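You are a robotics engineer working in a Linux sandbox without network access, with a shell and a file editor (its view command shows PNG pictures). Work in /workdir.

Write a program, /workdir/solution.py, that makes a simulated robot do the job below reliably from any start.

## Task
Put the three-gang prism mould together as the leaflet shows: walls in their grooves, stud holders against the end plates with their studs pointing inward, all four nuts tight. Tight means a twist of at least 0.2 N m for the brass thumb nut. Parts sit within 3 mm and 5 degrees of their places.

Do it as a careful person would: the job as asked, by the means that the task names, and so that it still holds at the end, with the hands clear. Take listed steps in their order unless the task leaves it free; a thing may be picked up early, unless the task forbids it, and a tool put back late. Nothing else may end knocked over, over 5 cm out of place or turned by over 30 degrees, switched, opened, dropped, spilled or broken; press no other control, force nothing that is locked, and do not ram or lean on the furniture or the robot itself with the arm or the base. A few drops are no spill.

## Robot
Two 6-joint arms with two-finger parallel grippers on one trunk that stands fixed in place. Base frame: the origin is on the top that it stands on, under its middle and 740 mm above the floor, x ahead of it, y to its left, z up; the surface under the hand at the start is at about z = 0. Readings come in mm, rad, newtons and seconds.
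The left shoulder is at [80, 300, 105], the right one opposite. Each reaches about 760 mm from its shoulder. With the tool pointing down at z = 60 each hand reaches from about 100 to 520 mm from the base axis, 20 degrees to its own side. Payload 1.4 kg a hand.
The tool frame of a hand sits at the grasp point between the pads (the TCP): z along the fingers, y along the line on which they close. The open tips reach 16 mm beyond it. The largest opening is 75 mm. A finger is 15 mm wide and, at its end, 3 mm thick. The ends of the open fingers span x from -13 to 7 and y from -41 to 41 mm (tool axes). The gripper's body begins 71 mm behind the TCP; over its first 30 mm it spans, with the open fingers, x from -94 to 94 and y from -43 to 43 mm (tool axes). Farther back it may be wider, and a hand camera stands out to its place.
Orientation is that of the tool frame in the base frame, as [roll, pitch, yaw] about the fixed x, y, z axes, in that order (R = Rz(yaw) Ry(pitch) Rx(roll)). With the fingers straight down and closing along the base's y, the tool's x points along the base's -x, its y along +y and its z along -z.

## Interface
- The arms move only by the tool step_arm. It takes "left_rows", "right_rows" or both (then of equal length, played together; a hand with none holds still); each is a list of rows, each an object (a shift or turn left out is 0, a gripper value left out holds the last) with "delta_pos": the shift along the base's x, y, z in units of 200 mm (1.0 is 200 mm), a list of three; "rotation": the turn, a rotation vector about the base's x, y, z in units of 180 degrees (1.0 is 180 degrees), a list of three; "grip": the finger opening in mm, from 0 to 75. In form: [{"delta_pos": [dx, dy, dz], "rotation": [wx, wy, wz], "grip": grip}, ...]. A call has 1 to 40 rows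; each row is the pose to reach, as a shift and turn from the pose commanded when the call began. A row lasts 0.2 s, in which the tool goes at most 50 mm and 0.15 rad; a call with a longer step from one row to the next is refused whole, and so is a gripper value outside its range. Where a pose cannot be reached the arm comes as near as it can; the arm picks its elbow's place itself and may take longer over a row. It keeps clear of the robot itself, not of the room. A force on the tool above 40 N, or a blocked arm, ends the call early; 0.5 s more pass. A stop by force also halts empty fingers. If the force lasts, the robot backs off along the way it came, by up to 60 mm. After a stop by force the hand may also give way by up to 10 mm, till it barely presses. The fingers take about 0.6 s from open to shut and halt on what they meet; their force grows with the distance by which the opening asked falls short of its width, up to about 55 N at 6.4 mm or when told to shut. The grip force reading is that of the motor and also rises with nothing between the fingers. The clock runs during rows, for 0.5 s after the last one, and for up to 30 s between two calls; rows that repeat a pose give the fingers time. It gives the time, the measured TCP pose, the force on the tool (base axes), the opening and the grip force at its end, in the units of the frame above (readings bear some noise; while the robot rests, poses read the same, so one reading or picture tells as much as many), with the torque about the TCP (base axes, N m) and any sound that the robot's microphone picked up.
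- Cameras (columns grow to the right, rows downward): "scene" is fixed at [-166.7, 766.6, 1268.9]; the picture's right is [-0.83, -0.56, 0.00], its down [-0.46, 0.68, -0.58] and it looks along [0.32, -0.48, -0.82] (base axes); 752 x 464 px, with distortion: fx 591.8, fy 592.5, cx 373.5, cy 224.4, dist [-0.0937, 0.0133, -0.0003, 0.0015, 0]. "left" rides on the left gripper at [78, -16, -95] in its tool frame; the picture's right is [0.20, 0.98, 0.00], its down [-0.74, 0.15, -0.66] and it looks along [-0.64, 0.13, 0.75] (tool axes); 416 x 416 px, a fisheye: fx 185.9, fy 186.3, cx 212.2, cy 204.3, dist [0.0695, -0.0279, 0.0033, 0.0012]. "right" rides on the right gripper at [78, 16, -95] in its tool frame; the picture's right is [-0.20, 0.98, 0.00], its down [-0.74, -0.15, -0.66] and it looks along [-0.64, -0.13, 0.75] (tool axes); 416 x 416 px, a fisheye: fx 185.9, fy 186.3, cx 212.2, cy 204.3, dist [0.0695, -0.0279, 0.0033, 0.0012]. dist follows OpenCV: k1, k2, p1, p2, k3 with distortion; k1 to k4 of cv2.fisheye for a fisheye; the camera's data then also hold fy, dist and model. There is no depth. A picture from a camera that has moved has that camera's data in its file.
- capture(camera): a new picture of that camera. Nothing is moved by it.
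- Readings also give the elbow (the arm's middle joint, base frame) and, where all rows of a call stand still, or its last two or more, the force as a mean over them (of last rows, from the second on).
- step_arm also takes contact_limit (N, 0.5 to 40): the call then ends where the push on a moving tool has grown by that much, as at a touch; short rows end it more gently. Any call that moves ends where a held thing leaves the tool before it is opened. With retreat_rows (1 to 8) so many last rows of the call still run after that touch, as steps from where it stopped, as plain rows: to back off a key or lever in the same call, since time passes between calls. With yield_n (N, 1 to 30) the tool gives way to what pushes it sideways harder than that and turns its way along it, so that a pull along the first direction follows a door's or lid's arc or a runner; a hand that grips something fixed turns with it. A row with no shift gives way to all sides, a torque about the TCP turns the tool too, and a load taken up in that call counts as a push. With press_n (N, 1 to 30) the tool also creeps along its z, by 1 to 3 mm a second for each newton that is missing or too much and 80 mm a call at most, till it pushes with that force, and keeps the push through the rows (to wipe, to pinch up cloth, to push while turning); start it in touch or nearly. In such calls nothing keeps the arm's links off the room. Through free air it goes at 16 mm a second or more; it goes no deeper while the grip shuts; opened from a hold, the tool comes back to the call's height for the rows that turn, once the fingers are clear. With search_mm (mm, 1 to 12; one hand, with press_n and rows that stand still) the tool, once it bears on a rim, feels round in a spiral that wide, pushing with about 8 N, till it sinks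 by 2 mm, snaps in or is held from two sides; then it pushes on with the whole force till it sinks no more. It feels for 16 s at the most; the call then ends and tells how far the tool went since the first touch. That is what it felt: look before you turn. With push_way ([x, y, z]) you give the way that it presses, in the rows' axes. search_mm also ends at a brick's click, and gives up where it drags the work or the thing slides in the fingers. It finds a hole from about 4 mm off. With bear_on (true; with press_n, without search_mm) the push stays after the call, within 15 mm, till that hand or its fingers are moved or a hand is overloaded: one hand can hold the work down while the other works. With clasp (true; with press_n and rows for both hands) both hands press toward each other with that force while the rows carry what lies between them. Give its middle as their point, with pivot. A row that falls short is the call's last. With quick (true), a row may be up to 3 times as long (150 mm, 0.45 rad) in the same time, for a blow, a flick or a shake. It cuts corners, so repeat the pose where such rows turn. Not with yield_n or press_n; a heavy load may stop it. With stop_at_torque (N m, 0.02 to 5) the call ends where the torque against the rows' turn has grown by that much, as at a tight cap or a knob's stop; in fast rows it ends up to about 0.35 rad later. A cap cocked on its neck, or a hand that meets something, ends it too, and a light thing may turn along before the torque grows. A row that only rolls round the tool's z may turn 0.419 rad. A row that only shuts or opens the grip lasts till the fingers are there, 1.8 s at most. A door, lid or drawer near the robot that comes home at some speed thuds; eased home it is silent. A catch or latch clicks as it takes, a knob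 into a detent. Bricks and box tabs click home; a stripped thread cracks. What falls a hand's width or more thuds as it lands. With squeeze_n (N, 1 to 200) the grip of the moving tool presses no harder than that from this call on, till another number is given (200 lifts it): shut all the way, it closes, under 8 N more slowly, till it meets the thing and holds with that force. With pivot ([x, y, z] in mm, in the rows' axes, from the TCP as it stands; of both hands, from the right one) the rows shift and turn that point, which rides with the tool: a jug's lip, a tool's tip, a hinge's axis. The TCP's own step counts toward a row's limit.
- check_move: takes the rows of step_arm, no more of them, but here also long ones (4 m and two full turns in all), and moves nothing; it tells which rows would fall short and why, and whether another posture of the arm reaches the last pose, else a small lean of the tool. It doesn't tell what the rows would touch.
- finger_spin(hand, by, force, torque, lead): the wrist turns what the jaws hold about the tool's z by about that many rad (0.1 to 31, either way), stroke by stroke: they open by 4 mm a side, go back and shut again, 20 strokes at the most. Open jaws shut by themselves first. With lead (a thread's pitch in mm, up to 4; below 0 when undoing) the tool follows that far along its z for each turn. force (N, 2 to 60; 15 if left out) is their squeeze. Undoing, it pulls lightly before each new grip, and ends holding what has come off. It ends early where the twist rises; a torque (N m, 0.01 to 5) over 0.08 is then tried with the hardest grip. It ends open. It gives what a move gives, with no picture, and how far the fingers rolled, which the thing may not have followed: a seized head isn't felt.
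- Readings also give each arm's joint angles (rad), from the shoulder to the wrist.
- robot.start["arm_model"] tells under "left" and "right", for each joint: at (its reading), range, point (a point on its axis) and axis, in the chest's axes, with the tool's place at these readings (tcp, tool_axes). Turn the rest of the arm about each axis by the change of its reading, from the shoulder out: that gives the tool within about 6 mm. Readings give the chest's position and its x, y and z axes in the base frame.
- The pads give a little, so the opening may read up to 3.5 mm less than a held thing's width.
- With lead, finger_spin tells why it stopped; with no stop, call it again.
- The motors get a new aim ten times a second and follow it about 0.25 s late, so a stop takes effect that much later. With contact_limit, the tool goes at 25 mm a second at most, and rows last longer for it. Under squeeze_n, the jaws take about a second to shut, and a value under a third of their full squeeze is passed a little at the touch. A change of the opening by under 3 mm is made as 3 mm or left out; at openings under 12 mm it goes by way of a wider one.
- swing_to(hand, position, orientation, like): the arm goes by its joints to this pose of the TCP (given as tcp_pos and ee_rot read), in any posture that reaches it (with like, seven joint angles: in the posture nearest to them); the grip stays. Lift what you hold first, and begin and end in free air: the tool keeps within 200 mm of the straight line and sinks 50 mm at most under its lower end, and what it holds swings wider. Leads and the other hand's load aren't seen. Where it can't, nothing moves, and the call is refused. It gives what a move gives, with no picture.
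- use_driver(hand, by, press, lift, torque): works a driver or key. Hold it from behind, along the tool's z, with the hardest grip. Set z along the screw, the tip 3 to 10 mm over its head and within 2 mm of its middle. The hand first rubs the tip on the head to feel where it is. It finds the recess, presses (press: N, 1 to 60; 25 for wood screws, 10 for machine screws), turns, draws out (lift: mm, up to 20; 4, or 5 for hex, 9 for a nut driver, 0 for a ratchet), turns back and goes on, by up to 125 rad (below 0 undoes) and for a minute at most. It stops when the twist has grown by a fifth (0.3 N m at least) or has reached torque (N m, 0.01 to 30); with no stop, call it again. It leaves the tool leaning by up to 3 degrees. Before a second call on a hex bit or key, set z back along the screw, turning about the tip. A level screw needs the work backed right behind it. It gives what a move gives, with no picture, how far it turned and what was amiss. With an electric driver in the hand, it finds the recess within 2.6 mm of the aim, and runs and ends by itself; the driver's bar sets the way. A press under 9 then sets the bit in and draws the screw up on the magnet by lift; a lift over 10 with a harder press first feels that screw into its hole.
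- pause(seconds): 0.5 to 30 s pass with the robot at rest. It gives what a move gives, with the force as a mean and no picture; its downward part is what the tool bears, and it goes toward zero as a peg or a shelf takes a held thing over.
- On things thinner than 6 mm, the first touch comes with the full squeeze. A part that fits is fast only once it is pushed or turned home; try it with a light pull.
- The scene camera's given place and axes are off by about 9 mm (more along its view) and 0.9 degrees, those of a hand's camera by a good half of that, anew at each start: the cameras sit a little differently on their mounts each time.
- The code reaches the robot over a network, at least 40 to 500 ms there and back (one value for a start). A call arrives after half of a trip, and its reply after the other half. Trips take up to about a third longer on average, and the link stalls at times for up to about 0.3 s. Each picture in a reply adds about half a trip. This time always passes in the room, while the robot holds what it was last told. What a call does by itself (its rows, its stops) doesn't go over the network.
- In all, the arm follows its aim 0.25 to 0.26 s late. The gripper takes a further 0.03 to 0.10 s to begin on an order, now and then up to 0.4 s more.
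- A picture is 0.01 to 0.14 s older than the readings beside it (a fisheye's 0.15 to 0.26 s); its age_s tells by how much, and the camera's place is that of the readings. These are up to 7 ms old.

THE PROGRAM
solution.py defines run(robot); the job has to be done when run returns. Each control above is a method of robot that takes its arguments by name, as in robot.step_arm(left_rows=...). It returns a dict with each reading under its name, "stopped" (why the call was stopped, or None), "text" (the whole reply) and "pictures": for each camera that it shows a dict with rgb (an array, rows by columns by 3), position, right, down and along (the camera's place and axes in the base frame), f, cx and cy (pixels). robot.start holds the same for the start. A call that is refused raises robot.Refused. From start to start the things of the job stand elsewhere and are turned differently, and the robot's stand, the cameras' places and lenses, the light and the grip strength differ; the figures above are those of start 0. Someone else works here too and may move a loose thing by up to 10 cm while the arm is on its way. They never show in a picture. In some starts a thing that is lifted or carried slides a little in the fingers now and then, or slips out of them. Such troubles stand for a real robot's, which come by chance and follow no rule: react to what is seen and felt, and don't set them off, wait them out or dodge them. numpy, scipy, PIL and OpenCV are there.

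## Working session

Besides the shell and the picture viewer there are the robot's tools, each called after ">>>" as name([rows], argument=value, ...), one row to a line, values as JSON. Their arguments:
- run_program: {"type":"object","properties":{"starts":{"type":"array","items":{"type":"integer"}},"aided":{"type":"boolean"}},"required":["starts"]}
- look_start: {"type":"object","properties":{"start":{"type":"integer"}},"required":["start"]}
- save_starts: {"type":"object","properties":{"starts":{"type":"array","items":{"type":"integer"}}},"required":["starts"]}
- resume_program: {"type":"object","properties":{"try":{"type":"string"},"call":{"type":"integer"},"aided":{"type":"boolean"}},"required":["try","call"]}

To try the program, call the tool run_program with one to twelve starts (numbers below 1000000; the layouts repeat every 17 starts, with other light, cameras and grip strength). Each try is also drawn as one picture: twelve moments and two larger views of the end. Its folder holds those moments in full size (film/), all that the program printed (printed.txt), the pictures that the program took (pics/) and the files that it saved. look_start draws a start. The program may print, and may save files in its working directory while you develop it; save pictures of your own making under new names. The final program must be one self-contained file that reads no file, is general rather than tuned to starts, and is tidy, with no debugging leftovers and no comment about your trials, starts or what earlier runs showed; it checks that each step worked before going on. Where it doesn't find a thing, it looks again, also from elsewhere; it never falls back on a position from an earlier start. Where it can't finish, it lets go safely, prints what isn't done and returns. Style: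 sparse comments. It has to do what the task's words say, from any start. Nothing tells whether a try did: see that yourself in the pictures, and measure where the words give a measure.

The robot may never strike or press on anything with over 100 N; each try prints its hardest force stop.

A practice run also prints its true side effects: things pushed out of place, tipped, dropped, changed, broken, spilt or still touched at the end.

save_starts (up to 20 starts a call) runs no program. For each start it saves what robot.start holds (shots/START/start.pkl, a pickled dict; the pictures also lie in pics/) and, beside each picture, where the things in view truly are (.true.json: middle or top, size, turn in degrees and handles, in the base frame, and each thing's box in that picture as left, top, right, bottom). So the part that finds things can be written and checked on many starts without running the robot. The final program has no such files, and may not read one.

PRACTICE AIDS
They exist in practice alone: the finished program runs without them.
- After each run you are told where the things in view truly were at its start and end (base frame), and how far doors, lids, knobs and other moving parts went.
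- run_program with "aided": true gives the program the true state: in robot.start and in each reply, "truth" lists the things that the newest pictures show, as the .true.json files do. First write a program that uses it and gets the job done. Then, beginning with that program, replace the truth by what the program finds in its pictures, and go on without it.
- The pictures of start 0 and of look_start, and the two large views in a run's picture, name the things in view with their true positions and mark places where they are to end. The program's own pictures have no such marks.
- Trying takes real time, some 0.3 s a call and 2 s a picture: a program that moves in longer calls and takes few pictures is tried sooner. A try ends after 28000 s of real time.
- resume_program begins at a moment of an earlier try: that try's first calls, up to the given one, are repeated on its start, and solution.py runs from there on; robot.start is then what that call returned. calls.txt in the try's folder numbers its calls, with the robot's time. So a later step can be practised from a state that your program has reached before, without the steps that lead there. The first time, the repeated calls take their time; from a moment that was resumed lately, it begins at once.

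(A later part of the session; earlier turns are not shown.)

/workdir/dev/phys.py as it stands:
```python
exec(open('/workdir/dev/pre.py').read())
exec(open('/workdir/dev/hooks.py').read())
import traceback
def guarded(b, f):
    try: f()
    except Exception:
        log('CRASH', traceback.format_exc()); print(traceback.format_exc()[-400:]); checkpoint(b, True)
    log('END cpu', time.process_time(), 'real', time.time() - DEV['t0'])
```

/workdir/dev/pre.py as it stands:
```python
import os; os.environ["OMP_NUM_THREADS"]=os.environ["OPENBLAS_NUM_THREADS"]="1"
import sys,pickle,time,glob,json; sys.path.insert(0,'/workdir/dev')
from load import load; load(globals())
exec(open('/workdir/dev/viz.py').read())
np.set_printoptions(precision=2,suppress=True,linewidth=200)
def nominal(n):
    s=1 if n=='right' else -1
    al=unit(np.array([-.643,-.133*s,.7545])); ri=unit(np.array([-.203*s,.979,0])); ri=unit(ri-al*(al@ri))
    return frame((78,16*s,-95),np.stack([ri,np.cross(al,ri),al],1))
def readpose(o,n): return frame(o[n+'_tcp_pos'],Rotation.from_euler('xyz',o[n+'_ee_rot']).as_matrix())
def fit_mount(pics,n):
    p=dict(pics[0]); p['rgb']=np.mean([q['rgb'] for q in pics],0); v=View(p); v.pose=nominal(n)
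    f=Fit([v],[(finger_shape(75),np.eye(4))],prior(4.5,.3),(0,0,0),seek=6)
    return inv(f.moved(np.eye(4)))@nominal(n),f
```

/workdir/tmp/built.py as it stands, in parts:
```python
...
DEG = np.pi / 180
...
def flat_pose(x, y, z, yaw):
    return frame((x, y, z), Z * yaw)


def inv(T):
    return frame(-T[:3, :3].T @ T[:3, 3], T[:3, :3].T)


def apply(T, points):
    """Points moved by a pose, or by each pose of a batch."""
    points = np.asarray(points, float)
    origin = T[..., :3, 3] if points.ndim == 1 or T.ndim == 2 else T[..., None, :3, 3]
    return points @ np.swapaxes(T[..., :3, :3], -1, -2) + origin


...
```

>>> run_program(starts=[100,101,102,104,105,106,107,108,109,110,111,137])

```text
start 100: the program ran to its end; ended at 2195 s after 1060 calls; force stops 0; side effects: none; picture: runs/056_start100/film.png
truly, at the start (base frame, mm): studded base plate middle [356.0, -41.0, 34.0], turned -96.0 degrees; grooved end plate middle [350.0, 480.0, 20.0], turned 41.0 degrees; grooved end plate middle [231.0, 362.0, 20.0], turned 90.0 degrees; mould wall middle [268.0, 217.0, 20.0], turned -90.0 degrees; mould wall middle [309.0, 229.0, 20.0], turned -92.0 degrees; mould wall middle [374.0, 214.0, 20.0], turned -93.0 degrees; mould wall middle [548.0, 254.0, 20.0], turned -170.0 degrees; brass stud holder middle [289.0, -234.0, 28.0], turned -86.0 degrees; brass stud holder middle [293.0, -294.0, 28.0], turned -86.0 degrees; brass stud holder middle [297.0, -354.0, 28.0], turned -86.0 degrees; brass stud holder middle [360.0, -215.0, 28.0], turned 94.0 degrees; brass stud holder middle [364.0, -275.0, 28.0], turned 94.0 degrees; brass stud holder middle [368.0, -334.0, 28.0], turned 94.0 degrees; blue clamp bar middle [231.0, -478.0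, 5.0], turned -78.0 degrees; blue clamp bar middle [525.0, -510.0, 5.0], turned 152.0 degrees; brass thumb nut middle [100.0, 42.0, 8.0], turned -123.0 degrees
truly, at the end (base frame, mm): studded base plate middle [356.0, -41.0, 34.0], turned -96.0 degrees; grooved end plate middle [366.0, 53.0, 30.0], turned 84.0 degrees; grooved end plate middle [346.0, -136.0, 30.0], turned -96.0 degrees; mould wall middle [431.0, -50.0, 30.0], turned 84.0 degrees; mould wall middle [381.0, -44.0, 30.0], turned -96.0 degrees; mould wall middle [331.0, -39.0, 30.0], turned -96.0 degrees; mould wall middle [281.0, -34.0, 30.0], turned 84.0 degrees; brass stud holder middle [364.0, 34.0, 30.0], turned -96.0 degrees; brass stud holder middle [315.0, 39.0, 30.0], turned -96.0 degrees; brass stud holder middle [414.0, 29.0, 30.0], turned -96.0 degrees; brass stud holder middle [349.0, -117.0, 30.0], turned 84.0 degrees; brass stud holder middle [398.0, -123.0, 30.0], turned 84.0 degrees; brass stud holder middle [299.0, -112.0, 30.0], turned 84.0 degrees; blue clamp bar middle [366.0, 54.0, 55.0], turned 84.0 degrees; blue clamp bar middle [348.0, -136.0, 55.0], turned -96.0 degrees; brass thumb nut middle [396.0, -141.0, 68.0], turned 2.0 degrees
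The mould is put together and its four nuts are tight.

start 101: the program ran to its end; ended at 2208 s after 1112 calls; force stops 0; side effects: none; picture: runs/056_start101/film.png
truly, at the start (base frame, mm): studded base plate middle [379.0, -35.0, 34.0], turned -85.0 degrees; grooved end plate middle [150.0, 479.0, 20.0], turned -137.0 degrees; grooved end plate middle [343.0, 395.0, 20.0], turned 109.0 degrees; mould wall middle [206.0, 256.0, 20.0], turned -85.0 degrees; mould wall middle [302.0, 229.0, 20.0], turned -77.0 degrees; mould wall middle [358.0, 240.0, 20.0], turned -89.0 degrees; mould wall middle [492.0, 314.0, 20.0], turned -16.0 degrees; brass stud holder middle [268.0, -239.0, 28.0], turned -86.0 degrees; brass stud holder middle [272.0, -299.0, 28.0], turned -86.0 degrees; brass stud holder middle [277.0, -358.0, 28.0], turned -86.0 degrees; brass stud holder middle [339.0, -219.0, 28.0], turned 94.0 degrees; brass stud holder middle [343.0, -279.0, 28.0], turned 94.0 degrees; brass stud holder middle [347.0, -338.0, 28.0], turned 94.0 degrees; blue clamp bar middle [516.0, -392.0, 5.0], turned 122.0 degrees; blue clamp bar middle [82.0, -424.0, 5.0], turned 100.0 degrees; brass thumb nut middle [64.0, 105.0, 8.0], turned 67.0 degrees
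truly, at the end (base frame, mm): studded base plate middle [379.0, -35.0, 34.0], turned -85.0 degrees; grooved end plate middle [387.0, -129.0, 30.0], turned -85.0 degrees; grooved end plate middle [371.0, 60.0, 30.0], turned 95.0 degrees; mould wall middle [304.0, -41.0, 30.0], turned -85.0 degrees; mould wall middle [454.0, -28.0, 30.0], turned -85.0 degrees; mould wall middle [353.0, -37.0, 30.0], turned -85.0 degrees; mould wall middle [404.0, -33.0, 30.0], turned -85.0 degrees; brass stud holder middle [322.0, 37.0, 30.0], turned -85.0 degrees; brass stud holder middle [335.0, -115.0, 30.0], turned 95.0 degrees; brass stud holder middle [372.0, 41.0, 30.0], turned -85.0 degrees; brass stud holder middle [435.0, -106.0, 30.0], turned 95.0 degrees; brass stud holder middle [423.0, 45.0, 30.0], turned -85.0 degrees; brass stud holder middle [386.0, -111.0, 30.0], turned 95.0 degrees; blue clamp bar middle [371.0, 60.0, 55.0], turned 96.0 degrees; blue clamp bar middle [388.0, -129.0, 55.0], turned 95.0 degrees; brass thumb nut middle [437.0, -125.0, 68.0], turned 3.0 degrees
The mould is put together and its four nuts are tight.

start 102: the program ran to its end; ended at 2595 s after 1183 calls; force stops 0; side effects: none; picture: runs/056_start102/film.png
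truly, at the start (base frame, mm): studded base plate middle [385.0, -34.0, 34.0], turned -96.0 degrees; grooved end plate middle [460.0, 462.0, 20.0], turned 65.0 degrees; grooved end plate middle [245.0, 380.0, 20.0], turned -90.0 degrees; mould wall middle [199.0, 246.0, 20.0], turned -115.0 degrees; mould wall middle [278.0, 263.0, 20.0], turned -80.0 degrees; mould wall middle [338.0, 222.0, 20.0], turned -91.0 degrees; mould wall middle [442.0, 245.0, 20.0], turned 120.0 degrees; brass stud holder middle [244.0, -222.0, 28.0], turned -93.0 degrees; brass stud holder middle [241.0, -282.0, 28.0], turned -93.0 degrees; brass stud holder middle [238.0, -342.0, 28.0], turned -93.0 degrees; brass stud holder middle [316.0, -211.0, 28.0], turned 87.0 degrees; brass stud holder middle [313.0, -271.0, 28.0], turned 87.0 degrees; brass stud holder middle [310.0, -331.0, 28.0], turned 87.0 degrees; blue clamp bar middle [388.0, -407.0, 5.0], turned -91.0 degrees; blue clamp bar middle [295.0, -561.0, 5.0], turned 117.0 degrees; brass thumb nut middle [138.0, 49.0, 8.0], turned 83.0 degrees
truly, at the end (base frame, mm): studded base plate middle [385.0, -34.0, 34.0], turned -96.0 degrees; grooved end plate middle [395.0, 60.0, 30.0], turned 84.0 degrees; grooved end plate middle [376.0, -129.0, 30.0], turned -96.0 degrees; mould wall middle [311.0, -26.0, 30.0], turned 84.0 degrees; mould wall middle [361.0, -31.0, 30.0], turned -96.0 degrees; mould wall middle [461.0, -42.0, 30.0], turned 84.0 degrees; mould wall middle [411.0, -37.0, 30.0], turned 84.0 degrees; brass stud holder middle [394.0, 41.0, 30.0], turned -96.0 degrees; brass stud holder middle [378.0, -110.0, 30.0], turned 84.0 degrees; brass stud holder middle [328.0, -104.0, 30.0], turned 84.0 degrees; brass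 stud holder middle [429.0, -115.0, 30.0], turned 84.0 degrees; brass stud holder middle [444.0, 36.0, 30.0], turned -96.0 degrees; brass stud holder middle [344.0, 47.0, 30.0], turned -96.0 degrees; blue clamp bar middle [395.0, 60.0, 55.0], turned -95.0 degrees; blue clamp bar middle [376.0, -129.0, 55.0], turned 85.0 degrees; brass thumb nut middle [345.0, 65.0, 68.0], turned -179.0 degrees
The mould is put together and its four nuts are tight.

start 104: the program ran to its end; ended at 2237 s after 1081 calls; force stops 0; side effects: none; picture: runs/056_start104/film.png
truly, at the start (base frame, mm): studded base plate middle [366.0, -28.0, 34.0], turned -95.0 degrees; grooved end plate middle [260.0, 481.0, 20.0], turned 111.0 degrees; grooved end plate middle [332.0, 383.0, 20.0], turned 76.0 degrees; mould wall middle [242.0, 239.0, 20.0], turned -71.0 degrees; mould wall middle [312.0, 236.0, 20.0], turned -91.0 degrees; mould wall middle [379.0, 222.0, 20.0], turned -88.0 degrees; mould wall middle [512.0, 271.0, 20.0], turned 41.0 degrees; brass stud holder middle [270.0, -226.0, 28.0], turned -100.0 degrees; brass stud holder middle [259.0, -285.0, 28.0], turned -100.0 degrees; brass stud holder middle [248.0, -344.0, 28.0], turned -100.0 degrees; brass stud holder middle [343.0, -225.0, 28.0], turned 80.0 degrees; brass stud holder middle [333.0, -284.0, 28.0], turned 80.0 degrees; brass stud holder middle [322.0, -343.0, 28.0], turned 80.0 degrees; blue clamp bar middle [312.0, -446.0, 5.0], turned 76.0 degrees; blue clamp bar middle [416.0, -279.0, 5.0], turned 6.0 degrees; brass thumb nut middle [117.0, 81.0, 8.0], turned -120.0 degrees
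truly, at the end (base frame, mm): studded base plate middle [366.0, -28.0, 34.0], turned -95.0 degrees; grooved end plate middle [375.0, 67.0, 30.0], turned 85.0 degrees; grooved end plate middle [358.0, -122.0, 30.0], turned -96.0 degrees; mould wall middle [391.0, -30.0, 30.0], turned -95.0 degrees; mould wall middle [341.0, -25.0, 30.0], turned -95.0 degrees; mould wall middle [292.0, -21.0, 30.0], turned -95.0 degrees; mould wall middle [441.0, -35.0, 30.0], turned -95.0 degrees; brass stud holder middle [373.0, 48.0, 30.0], turned -95.0 degrees; brass stud holder middle [323.0, 53.0, 30.0], turned -95.0 degrees; brass stud holder middle [310.0, -99.0, 30.0], turned 84.0 degrees; brass stud holder middle [360.0, -104.0, 30.0], turned 84.0 degrees; brass stud holder middle [410.0, -108.0, 30.0], turned 85.0 degrees; brass stud holder middle [424.0, 43.0, 30.0], turned -95.0 degrees; blue clamp bar middle [375.0, 67.0, 55.0], turned 86.0 degrees; blue clamp bar middle [358.0, -123.0, 55.0], turned -95.0 degrees; brass thumb nut middle [325.0, 71.0, 68.0], turned -43.0 degrees
The mould is put together and its four nuts are tight.

start 105: the program ran to its end; ended at 2141 s after 1218 calls; force stops 0; side effects: none; picture: runs/056_start105/film.png
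truly, at the start (base frame, mm): studded base plate middle [385.0, -78.0, 34.0], turned -84.0 degrees; grooved end plate middle [397.0, 420.0, 20.0], turned 52.0 degrees; grooved end plate middle [231.0, 317.0, 20.0], turned 84.0 degrees; mould wall middle [217.0, 189.0, 20.0], turned -82.0 degrees; mould wall middle [288.0, 167.0, 20.0], turned -108.0 degrees; mould wall middle [361.0, 164.0, 20.0], turned -85.0 degrees; mould wall middle [531.0, 253.0, 20.0], turned -120.0 degrees; brass stud holder middle [304.0, -280.0, 28.0], turned -88.0 degrees; brass stud holder middle [306.0, -340.0, 28.0], turned -88.0 degrees; brass stud holder middle [307.0, -400.0, 28.0], turned -88.0 degrees; brass stud holder middle [376.0, -263.0, 28.0], turned 92.0 degrees; brass stud holder middle [377.0, -323.0, 28.0], turned 92.0 degrees; brass stud holder middle [435.0, -348.0, 12.0], turned 160.0 degrees; blue clamp bar middle [443.0, -501.0, 5.0], turned -92.0 degrees; blue clamp bar middle [182.0, -573.0, 5.0], turned 7.0 degrees; brass thumb nut middle [137.0, -57.0, 8.0], turned -148.0 degrees
truly, at the end (base frame, mm): studded base plate middle [386.0, -78.0, 34.0], turned -84.0 degrees; grooved end plate middle [376.0, 15.0, 30.0], turned 96.0 degrees; grooved end plate middle [397.0, -173.0, 30.0], turned -84.0 degrees; mould wall middle [461.0, -71.0, 30.0], turned -84.0 degrees; mould wall middle [411.0, -76.0, 30.0], turned -84.0 degrees; mould wall middle [361.0, -82.0, 30.0], turned -84.0 degrees; mould wall middle [311.0, -87.0, 30.0], turned 96.0 degrees; brass stud holder middle [378.0, -3.0, 30.0], turned -84.0 degrees; brass stud holder middle [328.0, -8.0, 30.0], turned -84.0 degrees; brass stud holder middle [444.0, -149.0, 30.0], turned 96.0 degrees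; brass stud holder middle [395.0, -155.0, 30.0], turned 96.0 degrees; brass stud holder middle [345.0, -160.0, 30.0], turned 96.0 degrees; blue clamp bar middle [396.0, -173.0, 55.0], turned -83.0 degrees; blue clamp bar middle [376.0, 16.0, 55.0], turned 97.0 degrees; brass thumb nut middle [326.0, 11.0, 68.0], turned -69.0 degrees; brass thumb nut middle [425.0, 21.0, 68.0], turned 144.0 degrees
The mould is put together and its four nuts are tight.

start 106: the program ran to its end; ended at 2067 s after 1029 calls; force stops 0; side effects: none; picture: runs/056_start106/film.png
truly, at the start (base frame, mm): studded base plate middle [323.0, -59.0, 34.0], turned -88.0 degrees; grooved end plate middle [267.0, 428.0, 20.0], turned -44.0 degrees; grooved end plate middle [248.0, 313.0, 20.0], turned 88.0 degrees; mould wall middle [190.0, 152.0, 20.0], turned -85.0 degrees; mould wall middle [274.0, 177.0, 20.0], turned -86.0 degrees; mould wall middle [318.0, 183.0, 20.0], turned -88.0 degrees; mould wall middle [403.0, 184.0, 20.0], turned -80.0 degrees; brass stud holder middle [315.0, -251.0, 28.0], turned -114.0 degrees; brass stud holder middle [291.0, -306.0, 28.0], turned -114.0 degrees; brass stud holder middle [267.0, -360.0, 28.0], turned -114.0 degrees; brass stud holder middle [387.0, -266.0, 28.0], turned 66.0 degrees; brass stud holder middle [363.0, -321.0, 28.0], turned 66.0 degrees; brass stud holder middle [338.0, -376.0, 28.0], turned 66.0 degrees; blue clamp bar middle [234.0, -616.0, 5.0], turned 103.0 degrees; blue clamp bar middle [155.0, -490.0, 5.0], turned -108.0 degrees; brass thumb nut middle [96.0, 75.0, 8.0], turned -20.0 degrees
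truly, at the end (base frame, mm): studded base plate middle [323.0, -59.0, 34.0], turned -88.0 degrees; grooved end plate middle [327.0, -154.0, 30.0], turned -88.0 degrees; grooved end plate middle [320.0, 35.0, 30.0], turned 92.0 degrees; mould wall middle [398.0, -57.0, 30.0], turned -88.0 degrees; mould wall middle [348.0, -59.0, 30.0], turned -88.0 degrees; mould wall middle [298.0, -61.0, 30.0], turned -88.0 degrees; mould wall middle [248.0, -62.0, 30.0], turned -88.0 degrees; brass stud holder middle [270.0, 15.0, 30.0], turned -88.0 degrees; brass stud holder middle [321.0, 16.0, 30.0], turned -88.0 degrees; brass stud holder middle [275.0, -138.0, 30.0], turned 92.0 degrees; brass stud holder middle [325.0, -136.0, 30.0], turned 92.0 degrees; brass stud holder middle [376.0, -134.0, 30.0], turned 92.0 degrees; blue clamp bar middle [321.0, 36.0, 55.0], turned 93.0 degrees; blue clamp bar middle [326.0, -155.0, 55.0], turned -88.0 degrees; brass thumb nut middle [270.0, 34.0, 68.0], turned 44.0 degrees; brass thumb nut middle [370.0, 37.0, 68.0], turned 94.0 degrees
The mould is put together and its four nuts are tight.

start 107: the program ran to its end; ended at 2006 s after 1092 calls; force stops 0; side effects: none; picture: runs/056_start107/film.png
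truly, at the start (base frame, mm): studded base plate middle [366.0, -35.0, 34.0], turned -89.0 degrees; grooved end plate middle [298.0, 498.0, 20.0], turned 120.0 degrees; grooved end plate middle [415.0, 410.0, 20.0], turned 88.0 degrees; mould wall middle [187.0, 226.0, 20.0], turned -102.0 degrees; mould wall middle [297.0, 248.0, 20.0], turned -101.0 degrees; mould wall middle [370.0, 248.0, 20.0], turned -95.0 degrees; mould wall middle [466.0, 208.0, 20.0], turned -103.0 degrees; brass stud holder middle [311.0, -225.0, 28.0], turned -94.0 degrees; brass stud holder middle [307.0, -285.0, 28.0], turned -94.0 degrees; brass stud holder middle [303.0, -344.0, 28.0], turned -94.0 degrees; brass stud holder middle [384.0, -215.0, 28.0], turned 86.0 degrees; brass stud holder middle [380.0, -275.0, 28.0], turned 86.0 degrees; brass stud holder middle [410.0, -345.0, 20.0], turned 162.0 degrees; blue clamp bar middle [253.0, -431.0, 5.0], turned 96.0 degrees; blue clamp bar middle [275.0, -538.0, 5.0], turned -125.0 degrees; brass thumb nut middle [266.0, 122.0, 8.0], turned 89.0 degrees
truly, at the end (base frame, mm): studded base plate middle [366.0, -35.0, 34.0], turned -89.0 degrees; grooved end plate middle [365.0, 60.0, 30.0], turned 91.0 degrees; grooved end plate middle [367.0, -131.0, 30.0], turned -89.0 degrees; mould wall middle [291.0, -36.0, 30.0], turned -89.0 degrees; mould wall middle [391.0, -35.0, 30.0], turned -89.0 degrees; mould wall middle [441.0, -34.0, 30.0], turned -89.0 degrees; mould wall middle [341.0, -36.0, 30.0], turned 91.0 degrees; brass stud holder middle [415.0, 42.0, 30.0], turned -89.0 degrees; brass stud holder middle [315.0, 40.0, 30.0], turned -89.0 degrees; brass stud holder middle [365.0, 41.0, 30.0], turned -89.0 degrees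; brass stud holder middle [367.0, -111.0, 30.0], turned 91.0 degrees; brass stud holder middle [416.0, -111.0, 30.0], turned 91.0 degrees; brass stud holder middle [317.0, -112.0, 30.0], turned 91.0 degrees; blue clamp bar middle [365.0, 60.0, 55.0], turned 92.0 degrees; blue clamp bar middle [368.0, -130.0, 55.0], turned -89.0 degrees; brass thumb nut middle [314.0, 59.0, 68.0], turned 38.0 degrees
The mould is put together and its four nuts are tight.

start 108: the program ran to its end; ended at 2424 s after 1101 calls; force stops 0; side effects: none; picture: runs/056_start108/film.png
truly, at the start (base frame, mm): studded base plate middle [386.0, -104.0, 34.0], turned -93.0 degrees; grooved end plate middle [445.0, 369.0, 20.0], turned -120.0 degrees; grooved end plate middle [240.0, 296.0, 20.0], turned 73.0 degrees; mould wall middle [224.0, 118.0, 20.0], turned 107.0 degrees; mould wall middle [314.0, 138.0, 20.0], turned -85.0 degrees; mould wall middle [354.0, 158.0, 20.0], turned -94.0 degrees; mould wall middle [527.0, 148.0, 20.0], turned 29.0 degrees; brass stud holder middle [325.0, -323.0, 28.0], turned -104.0 degrees; brass stud holder middle [310.0, -382.0, 28.0], turned -104.0 degrees; brass stud holder middle [295.0, -440.0, 28.0], turned -104.0 degrees; brass stud holder middle [398.0, -327.0, 28.0], turned 76.0 degrees; brass stud holder middle [383.0, -385.0, 28.0], turned 76.0 degrees; brass stud holder middle [368.0, -443.0, 28.0], turned 76.0 degrees; blue clamp bar middle [320.0, -557.0, 5.0], turned 105.0 degrees; blue clamp bar middle [337.0, -644.0, 5.0], turned 93.0 degrees; brass thumb nut middle [198.0, 0.0, 8.0], turned 5.0 degrees
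truly, at the end (base frame, mm): studded base plate middle [386.0, -104.0, 34.0], turned -93.0 degrees; grooved end plate middle [391.0, -9.0, 30.0], turned 87.0 degrees; grooved end plate middle [381.0, -199.0, 30.0], turned -93.0 degrees; mould wall middle [461.0, -108.0, 30.0], turned 87.0 degrees; mould wall middle [411.0, -106.0, 30.0], turned 87.0 degrees; mould wall middle [361.0, -103.0, 30.0], turned 87.0 degrees; mould wall middle [311.0, -100.0, 30.0], turned -93.0 degrees; brass stud holder middle [390.0, -28.0, 30.0], turned -92.0 degrees; brass stud holder middle [440.0, -30.0, 30.0], turned -93.0 degrees; brass stud holder middle [340.0, -26.0, 30.0], turned -93.0 degrees; brass stud holder middle [332.0, -178.0, 30.0], turned 87.0 degrees; blue clamp bar middle [391.0, -9.0, 55.0], turned 88.0 degrees; blue clamp bar middle [381.0, -199.0, 55.0], turned 87.0 degrees; brass thumb nut middle [440.0, -11.0, 68.0], turned -45.0 degrees; brass thumb nut middle [341.0, -6.0, 68.0], turned -152.0 degrees; brass thumb nut middle [331.0, -196.0, 68.0], turned 35.0 degrees
The mould is put together and its four nuts are tight.

start 109: the program ran to its end; ended at 2286 s after 1113 calls; force stops 0; side effects: none; picture: runs/056_start109/film.png
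truly, at the start (base frame, mm): studded base plate middle [387.0, -43.0, 34.0], turned -96.0 degrees; grooved end plate middle [421.0, 497.0, 20.0], turned 110.0 degrees; grooved end plate middle [269.0, 420.0, 20.0], turned 87.0 degrees; mould wall middle [247.0, 289.0, 20.0], turned -95.0 degrees; mould wall middle [331.0, 253.0, 20.0], turned -91.0 degrees; mould wall middle [374.0, 249.0, 20.0], turned -86.0 degrees; mould wall middle [466.0, 271.0, 20.0], turned 101.0 degrees; brass stud holder middle [197.0, -184.0, 20.0], turned 104.0 degrees; brass stud holder middle [252.0, -339.0, 28.0], turned -87.0 degrees; brass stud holder middle [255.0, -399.0, 28.0], turned -87.0 degrees; brass stud holder middle [320.0, -261.0, 28.0], turned 93.0 degrees; brass stud holder middle [323.0, -321.0, 28.0], turned 93.0 degrees; brass stud holder middle [326.0, -381.0, 28.0], turned 93.0 degrees; blue clamp bar middle [434.0, -468.0, 5.0], turned -28.0 degrees; blue clamp bar middle [247.0, -518.0, 5.0], turned -65.0 degrees; brass thumb nut middle [142.0, 173.0, 8.0], turned 120.0 degrees
truly, at the end (base frame, mm): studded base plate middle [387.0, -43.0, 34.0], turned -96.0 degrees; grooved end plate middle [377.0, -138.0, 30.0], turned -96.0 degrees; grooved end plate middle [397.0, 51.0, 30.0], turned 84.0 degrees; mould wall middle [362.0, -41.0, 30.0], turned 84.0 degrees; mould wall middle [462.0, -52.0, 30.0], turned -96.0 degrees; mould wall middle [412.0, -46.0, 30.0], turned -96.0 degrees; mould wall middle [312.0, -35.0, 30.0], turned 84.0 degrees; brass stud holder middle [329.0, -114.0, 30.0], turned 84.0 degrees; brass stud holder middle [346.0, 38.0, 30.0], turned -96.0 degrees; brass stud holder middle [395.0, 33.0, 30.0], turned -96.0 degrees;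 brass stud holder middle [445.0, 27.0, 30.0], turned -96.0 degrees; brass stud holder middle [429.0, -125.0, 30.0], turned 84.0 degrees; brass stud holder middle [379.0, -119.0, 30.0], turned 84.0 degrees; blue clamp bar middle [377.0, -138.0, 55.0], turned 83.0 degrees; blue clamp bar middle [397.0, 51.0, 55.0], turned -95.0 degrees; brass thumb nut middle [427.0, -143.0, 68.0], turned 93.0 degrees
The mould is put together and its four nuts are tight.

start 110: the program ran to its end; ended at 2222 s after 1184 calls; force stops 1, the hardest at 40 N; side effects: none; picture: runs/056_start110/film.png
truly, at the start (base frame, mm): studded base plate middle [383.0, 91.0, 34.0], turned -93.0 degrees; grooved end plate middle [322.0, 568.0, 20.0], turned -109.0 degrees; grooved end plate middle [258.0, 482.0, 20.0], turned 71.0 degrees; mould wall middle [225.0, 271.0, 20.0], turned -106.0 degrees; mould wall middle [308.0, 332.0, 20.0], turned -91.0 degrees; mould wall middle [372.0, 332.0, 20.0], turned -75.0 degrees; mould wall middle [488.0, 482.0, 20.0], turned -48.0 degrees; brass stud holder middle [236.0, -183.0, 28.0], turned -83.0 degrees; brass stud holder middle [243.0, -243.0, 28.0], turned -83.0 degrees; brass stud holder middle [250.0, -302.0, 28.0], turned -83.0 degrees; brass stud holder middle [306.0, -160.0, 28.0], turned 97.0 degrees; brass stud holder middle [313.0, -219.0, 28.0], turned 97.0 degrees; brass stud holder middle [320.0, -279.0, 28.0], turned 97.0 degrees; blue clamp bar middle [326.0, -476.0, 5.0], turned 85.0 degrees; blue clamp bar middle [390.0, -381.0, 5.0], turned -89.0 degrees; brass thumb nut middle [163.0, 158.0, 8.0], turned 21.0 degrees
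truly, at the end (base frame, mm): studded base plate middle [383.0, 91.0, 34.0], turned -93.0 degrees; grooved end plate middle [379.0, -3.0, 30.0], turned -93.0 degrees; grooved end plate middle [388.0, 186.0, 30.0], turned 88.0 degrees; mould wall middle [359.0, 93.0, 30.0], turned 87.0 degrees; mould wall middle [459.0, 88.0, 30.0], turned -93.0 degrees; mould wall middle [409.0, 91.0, 30.0], turned 87.0 degrees; mould wall middle [309.0, 95.0, 30.0], turned 87.0 degrees; brass stud holder middle [337.0, 170.0, 30.0], turned -92.0 degrees; brass stud holder middle [380.0, 15.0, 30.0], turned 87.0 degrees; brass stud holder middle [430.0, 13.0, 30.0], turned 87.0 degrees; brass stud holder middle [330.0, 18.0, 30.0], turned 87.0 degrees; brass stud holder middle [387.0, 167.0, 30.0], turned -92.0 degrees; brass stud holder middle [438.0, 165.0, 30.0], turned -93.0 degrees; blue clamp bar middle [388.0, 187.0, 55.0], turned 87.0 degrees; blue clamp bar middle [379.0, -4.0, 55.0], turned -92.0 degrees; brass thumb nut middle [437.0, 184.0, 68.0], turned 119.0 degrees
The mould is put together and its four nuts are tight.

start 111: the program ran to its end; ended at 1943 s after 1080 calls; force stops 0; side effects: none; picture: runs/056_start111/film.png
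truly, at the start (base frame, mm): studded base plate middle [328.0, -38.0, 34.0], turned -79.0 degrees; grooved end plate middle [164.0, 449.0, 20.0], turned -107.0 degrees; grooved end plate middle [356.0, 400.0, 20.0], turned 87.0 degrees; mould wall middle [146.0, 207.0, 20.0], turned -96.0 degrees; mould wall middle [229.0, 221.0, 20.0], turned -88.0 degrees; mould wall middle [338.0, 258.0, 20.0], turned -58.0 degrees; mould wall middle [445.0, 238.0, 20.0], turned -93.0 degrees; brass stud holder middle [246.0, -250.0, 28.0], turned -84.0 degrees; brass stud holder middle [252.0, -310.0, 28.0], turned -84.0 degrees; brass stud holder middle [258.0, -370.0, 28.0], turned -84.0 degrees; brass stud holder middle [316.0, -228.0, 28.0], turned 96.0 degrees; brass stud holder middle [322.0, -288.0, 28.0], turned 96.0 degrees; brass stud holder middle [328.0, -348.0, 28.0], turned 96.0 degrees; blue clamp bar middle [465.0, -439.0, 5.0], turned 112.0 degrees; blue clamp bar middle [264.0, -490.0, 5.0], turned 106.0 degrees; brass thumb nut middle [38.0, 138.0, 8.0], turned -66.0 degrees
truly, at the end (base frame, mm): studded base plate middle [327.0, -38.0, 34.0], turned -79.0 degrees; grooved end plate middle [345.0, -131.0, 30.0], turned -80.0 degrees; grooved end plate middle [310.0, 55.0, 30.0], turned 101.0 degrees; mould wall middle [254.0, -52.0, 30.0], turned 101.0 degrees; mould wall middle [352.0, -34.0, 30.0], turned -79.0 degrees; mould wall middle [402.0, -25.0, 30.0], turned -79.0 degrees; mould wall middle [303.0, -43.0, 30.0], turned -79.0 degrees; brass stud holder middle [292.0, -122.0, 30.0], turned 100.0 degrees; brass stud holder middle [264.0, 27.0, 30.0], turned -79.0 degrees; brass stud holder middle [391.0, -104.0, 30.0], turned 101.0 degrees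; brass stud holder middle [341.0, -113.0, 30.0], turned 100.0 degrees; blue clamp bar middle [345.0, -132.0, 55.0], turned 101.0 degrees; blue clamp bar middle [311.0, 55.0, 55.0], turned 101.0 degrees; brass thumb nut middle [261.0, 46.0, 68.0], turned -55.0 degrees; brass thumb nut middle [394.0, -122.0, 68.0], turned -39.0 degrees; brass thumb nut middle [359.0, 65.0, 68.0], turned 29.0 degrees
The mould is put together and its four nuts are tight.

start 137: the program ran to its end; ended at 2411 s after 1252 calls; force stops 0; side effects: none; picture: runs/056_start137/film.png
truly, at the start (base frame, mm): studded base plate middle [401.0, 137.0, 34.0], turned -139.0 degrees; grooved end plate middle [713.0, 519.0, 20.0], turned 61.0 degrees; grooved end plate middle [693.0, 444.0, 20.0], turned 49.0 degrees; mould wall middle [492.0, 458.0, 20.0], turned -155.0 degrees; mould wall middle [546.0, 399.0, 20.0], turned -136.0 degrees; mould wall middle [567.0, 313.0, 20.0], turned -132.0 degrees; mould wall middle [715.0, 258.0, 20.0], turned 168.0 degrees; brass stud holder middle [137.0, 232.0, 20.0], turned 159.0 degrees; brass stud holder middle [149.0, 12.0, 28.0], turned -139.0 degrees; brass stud holder middle [104.0, -28.0, 28.0], turned -139.0 degrees; brass stud holder middle [253.0, 6.0, 28.0], turned 41.0 degrees; brass stud holder middle [207.0, -33.0, 28.0], turned 41.0 degrees; brass stud holder middle [162.0, -72.0, 28.0], turned 41.0 degrees; blue clamp bar middle [189.0, -180.0, 5.0], turned 141.0 degrees; blue clamp bar middle [-41.0, -87.0, 5.0], turned 45.0 degrees; brass thumb nut middle [345.0, 411.0, 8.0], turned 59.0 degrees
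truly, at the end (base frame, mm): studded base plate middle [401.0, 137.0, 34.0], turned -139.0 degrees; grooved end plate middle [329.0, 75.0, 30.0], turned -139.0 degrees; mould wall middle [450.0, 79.0, 30.0], turned -139.0 degrees; mould wall middle [418.0, 118.0, 30.0], turned -140.0 degrees; mould wall middle [385.0, 156.0, 30.0], turned -139.0 degrees; mould wall middle [353.0, 194.0, 30.0], turned -139.0 degrees; brass stud holder middle [311.0, 125.0, 30.0], turned 41.0 degrees; brass stud holder middle [492.0, 148.0, 30.0], turned -139.0 degrees; brass stud holder middle [344.0, 87.0, 30.0], turned 41.0 degrees; brass stud holder middle [459.0, 186.0, 30.0], turned -139.0 degrees; brass stud holder middle [427.0, 224.0, 30.0], turned -139.0 degrees; brass stud holder middle [376.0, 49.0, 30.0], turned 41.0 degrees; blue clamp bar middle [473.0, 198.0, 55.0], turned -139.0 degrees; blue clamp bar middle [328.0, 75.0, 55.0], turned 41.0 degrees; brass thumb nut middle [505.0, 161.0, 68.0], turned 22.0 degrees; brass thumb nut middle [361.0, 37.0, 68.0], turned -124.0 degrees
The mould is put together and its four nuts are tight.
```

```bash
cd /workdir; cat > tmp/chk.py <<'E'
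exec(open('/workdir/dev/phys.py').read())
D = {
100: "B 356 -41 -96|e 366 53 30 84;346 -136 30 -96|w 431 -50 30 84;381 -44 30 -96;331 -39 30 -96;281 -34 30 84|h 364 34 30 -96;315 39 30 -96;414 29 30 -96;349 -117 30 84;398 -123 30 84;299 -112 30 84|b 366 54 55 84;348 -136 55 -96|n 396 -141 68 0",
101: "B 379 -35 -85|e 387 -129 30 -85;371 60 30 95|w 304 -41 30 -85;454 -28 30 -85;353 -37 30 -85;404 -33 30 -85|h 322 37 30 -85;335 -115 30 95;372 41 30 -85;435 -106 30 95;423 45 30 -85;386 -111 30 95|b 371 60 55 96;388 -129 55 95|n 437 -125 68 0",
102: "B 385 -34 -96|e 395 60 30 84;376 -129 30 -96|w 311 -26 30 84;361 -31 30 -96;461 -42 30 84;411 -37 30 84|h 394 41 30 -96;378 -110 30 84;328 -104 30 84;429 -115 30 84;444 36 30 -96;344 47 30 -96|b 395 60 55 -95;376 -129 55 85|n 345 65 68 0",
104: "B 366 -28 -95|e 375 67 30 85;358 -122 30 -96|w 391 -30 30 -95;341 -25 30 -95;292 -21 30 -95;441 -35 30 -95|h 373 48 30 -95;323 53 30 -95;310 -99 30 84;360 -104 30 84;410 -108 30 85;424 43 30 -95|b 375 67 55 86;358 -123 55 -95|n 325 71 68 0",
105: "B 386 -78 -84|e 376 15 30 96;397 -173 30 -84|w 461 -71 30 -84;411 -76 30 -84;361 -82 30 -84;311 -87 30 96|h 378 -3 30 -84;328 -8 30 -84;444 -149 30 96;395 -155 30 96;345 -160 30 96|b 396 -173 55 -83;376 16 55 97|n 326 11 68 0;425 21 68 0",
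106: "B 323 -59 -88|e 327 -154 30 -88;320 35 30 92|w 398 -57 30 -88;348 -59 30 -88;298 -61 30 -88;248 -62 30 -88|h 270 15 30 -88;321 16 30 -88;275 -138 30 92;325 -136 30 92;376 -134 30 92|b 321 36 55 93;326 -155 55 -88|n 270 34 68 0;370 37 68 0",
107: "B 366 -35 -89|e 365 60 30 91;367 -131 30 -89|w 291 -36 30 -89;391 -35 30 -89;441 -34 30 -89;341 -36 30 91|h 415 42 30 -89;315 40 30 -89;365 41 30 -89;367 -111 30 91;416 -111 30 91;317 -112 30 91|b 365 60 55 92;368 -130 55 -89|n 314 59 68 0",
108: "B 386 -104 -93|e 391 -9 30 87;381 -199 30 -93|w 461 -108 30 87;411 -106 30 87;361 -103 30 87;311 -100 30 -93|h 390 -28 30 -92;440 -30 30 -93;340 -26 30 -93;332 -178 30 87|b 391 -9 55 88;381 -199 55 87|n 440 -11 68 0;341 -6 68 0;331 -196 68 0",
109: "B 387 -43 -96|e 377 -138 30 -96;397 51 30 84|w 362 -41 30 84;462 -52 30 -96;412 -46 30 -96;312 -35 30 84|h 329 -114 30 84;346 38 30 -96;395 33 30 -96;445 27 30 -96;429 -125 30 84;379 -119 30 84|b 377 -138 55 83;397 51 55 -95|n 427 -143 68 0",
110: "B 383 91 -93|e 379 -3 30 -93;388 186 30 88|w 359 93 30 87;459 88 30 -93;409 91 30 87;309 95 30 87|h 337 170 30 -92;380 15 30 87;430 13 30 87;330 18 30 87;387 167 30 -92;438 165 30 -93|b 388 187 55 87;379 -4 55 -92|n 437 184 68 0",
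111: "B 327 -38 -79|e 345 -131 30 -80;310 55 30 101|w 254 -52 30 101;352 -34 30 -79;402 -25 30 -79;303 -43 30 -79|h 292 -122 30 100;264 27 30 -79;391 -104 30 101;341 -113 30 100|b 345 -132 55 101;311 55 55 101|n 261 46 68 0;394 -122 68 0;359 65 68 0",
137: "B 401 137 -139|e 329 75 30 -139|w 450 79 30 -139;418 118 30 -140;385 156 30 -139;353 194 30 -139|h 311 125 30 41;492 148 30 -139;344 87 30 41;459 186 30 -139;427 224 30 -139;376 49 30 41|b 473 198 55 -139;328 75 55 41|n 505 161 68 0;361 37 68 0",
}
PL = dict(e=[(s*95,0,30) for s in (1,-1)], w=[(0,y,30) for y in (-75,-25,25,75)], h=[(s*76,y,30) for s in (1,-1) for y in (-50,0,50)],
          b=[(s*95,0,55) for s in (1,-1)], n=[(s*95,y,68) for s in (1,-1) for y in (-50,50)])
for s, t in D.items():
    g = t.split('|'); bx, by, ba = map(float, g[0].split()[1:]); B = inv(flat_pose(bx, by, 0, ba*DEG)); out = []
    for x in g[1:]:
        k = x[0]; ds, an = [], []
        for r in x[2:].split(';'):
            px, py, pz, a = map(float, r.split()); p = apply(B, np.array((px, py, pz)))
            ds.append(np.linalg.norm(np.array(PL[k]) - p, axis=1).min())
            d = (a - ba + 180) % 360 - 180
            if k in 'eh': an.append(abs((d - (0 if (p[0] > 0) == (k == 'e') else 180) + 180) % 360 - 180))
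            elif k != 'n': an.append(abs((d + 90) % 180 - 90))
        out.append('%s x%d %.1fmm %s' % (k, len(ds), max(ds), '%.0fdeg' % max(an) if an else ''))
    print(s, ' | '.join(out))
E
python3 tmp/chk.py; ls runs/056_start100/film; ls runs/056_start100/pics | tail -4; for s in 100 110; do cat runs/056_start$s/printed.txt; done
```

```text
100 e x2 0.5mm 0deg | w x4 1.2mm 0deg | h x6 1.2mm 0deg | b x2 2.0mm 0deg | n x1 0.4mm 
101 e x2 0.7mm 0deg | w x4 1.1mm 0deg | h x6 0.9mm 0deg | b x2 1.0mm 1deg | n x1 0.3mm 
102 e x2 1.1mm 0deg | w x4 1.4mm 0deg | h x6 2.2mm 0deg | b x2 1.1mm 1deg | n x1 0.7mm 
104 e x2 0.8mm 1deg | w x4 0.9mm 0deg | h x6 1.6mm 1deg | b x2 0.8mm 1deg | n x1 0.5mm 
105 e x2 1.5mm 0deg | w x4 1.4mm 0deg | h x5 1.8mm 0deg | b x2 0.5mm 1deg | n x2 1.1mm 
106 e x2 1.0mm 0deg | w x4 1.1mm 0deg | h x5 1.5mm 0deg | b x2 1.3mm 1deg | n x2 0.8mm 
107 e x2 1.2mm 0deg | w x4 0.6mm 0deg | h x6 1.6mm 0deg | b x2 0.7mm 1deg | n x1 0.4mm 
108 e x2 0.1mm 0deg | w x4 0.7mm 0deg | h x4 0.7mm 1deg | b x2 0.1mm 1deg | n x3 1.2mm 
109 e x2 0.5mm 0deg | w x4 1.2mm 0deg | h x6 1.2mm 0deg | b x2 0.5mm 1deg | n x1 0.4mm 
110 e x2 1.3mm 1deg | w x4 1.7mm 0deg | h x6 1.3mm 1deg | b x2 1.1mm 1deg | n x1 1.2mm 
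111 e x2 1.2mm 1deg | w x4 1.9mm 0deg | h x4 1.0mm 1deg | b x2 2.1mm 0deg | n x3 1.2mm 
137 e x1 0.4mm 0deg | w x4 1.4mm 1deg | h x6 1.6mm 0deg | b x2 1.4mm 0deg | n x2 1.1mm 
00_0s.png
01_55s.png
02_104s.png
03_177s.png
04_319s.png
05_494s.png
06_805s.png
07_993s.png
08_1227s.png
09_1517s.png
10_1877s.png
11_2195s.png
996_right.json
996_right.png
998_right.json
998_right.png
The mould is put together and its four nuts are tight.
The mould is put together and its four nuts are tight.
```

```bash
cd /workdir; cat > tmp/ends.py <<'E'
import cv2, numpy as np, glob, os, sys
S = [100, 101, 102, 104, 105, 106, 107, 108, 109, 110, 111, 137]
tiles, frames = [], []
for s in S:
    d = 'runs/056_start%d' % s
    fs = sorted(glob.glob(d + '/pics/*.png'), key=lambda f: int(os.path.basename(f).split('_')[0]))
    im = cv2.imread(fs[-1]); im = cv2.resize(im[10:290, 70:350], (420, 420), interpolation=cv2.INTER_CUBIC)
    cv2.putText(im, '%d %s' % (s, os.path.basename(fs[-1])), (4, 18), 0, 0.6, (0, 255, 255), 2); tiles.append(im)
    im = cv2.imread(sorted(glob.glob(d + '/film/*.png'))[-1]); im = cv2.resize(im, (480, 300), interpolation=cv2.INTER_AREA)
    cv2.putText(im, str(s), (4, 18), 0, 0.6, (0, 255, 255), 2); frames.append(im)
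cv2.imwrite('tmp/ends.png', np.vstack([np.hstack(tiles[i:i + 4]) for i in (0, 4, 8)]))
cv2.imwrite('tmp/ends2.png', np.vstack([np.hstack(frames[i:i + 3]) for i in (0, 3, 6, 9)]))
E
python3 tmp/ends.py
```

```text
(no output)
```

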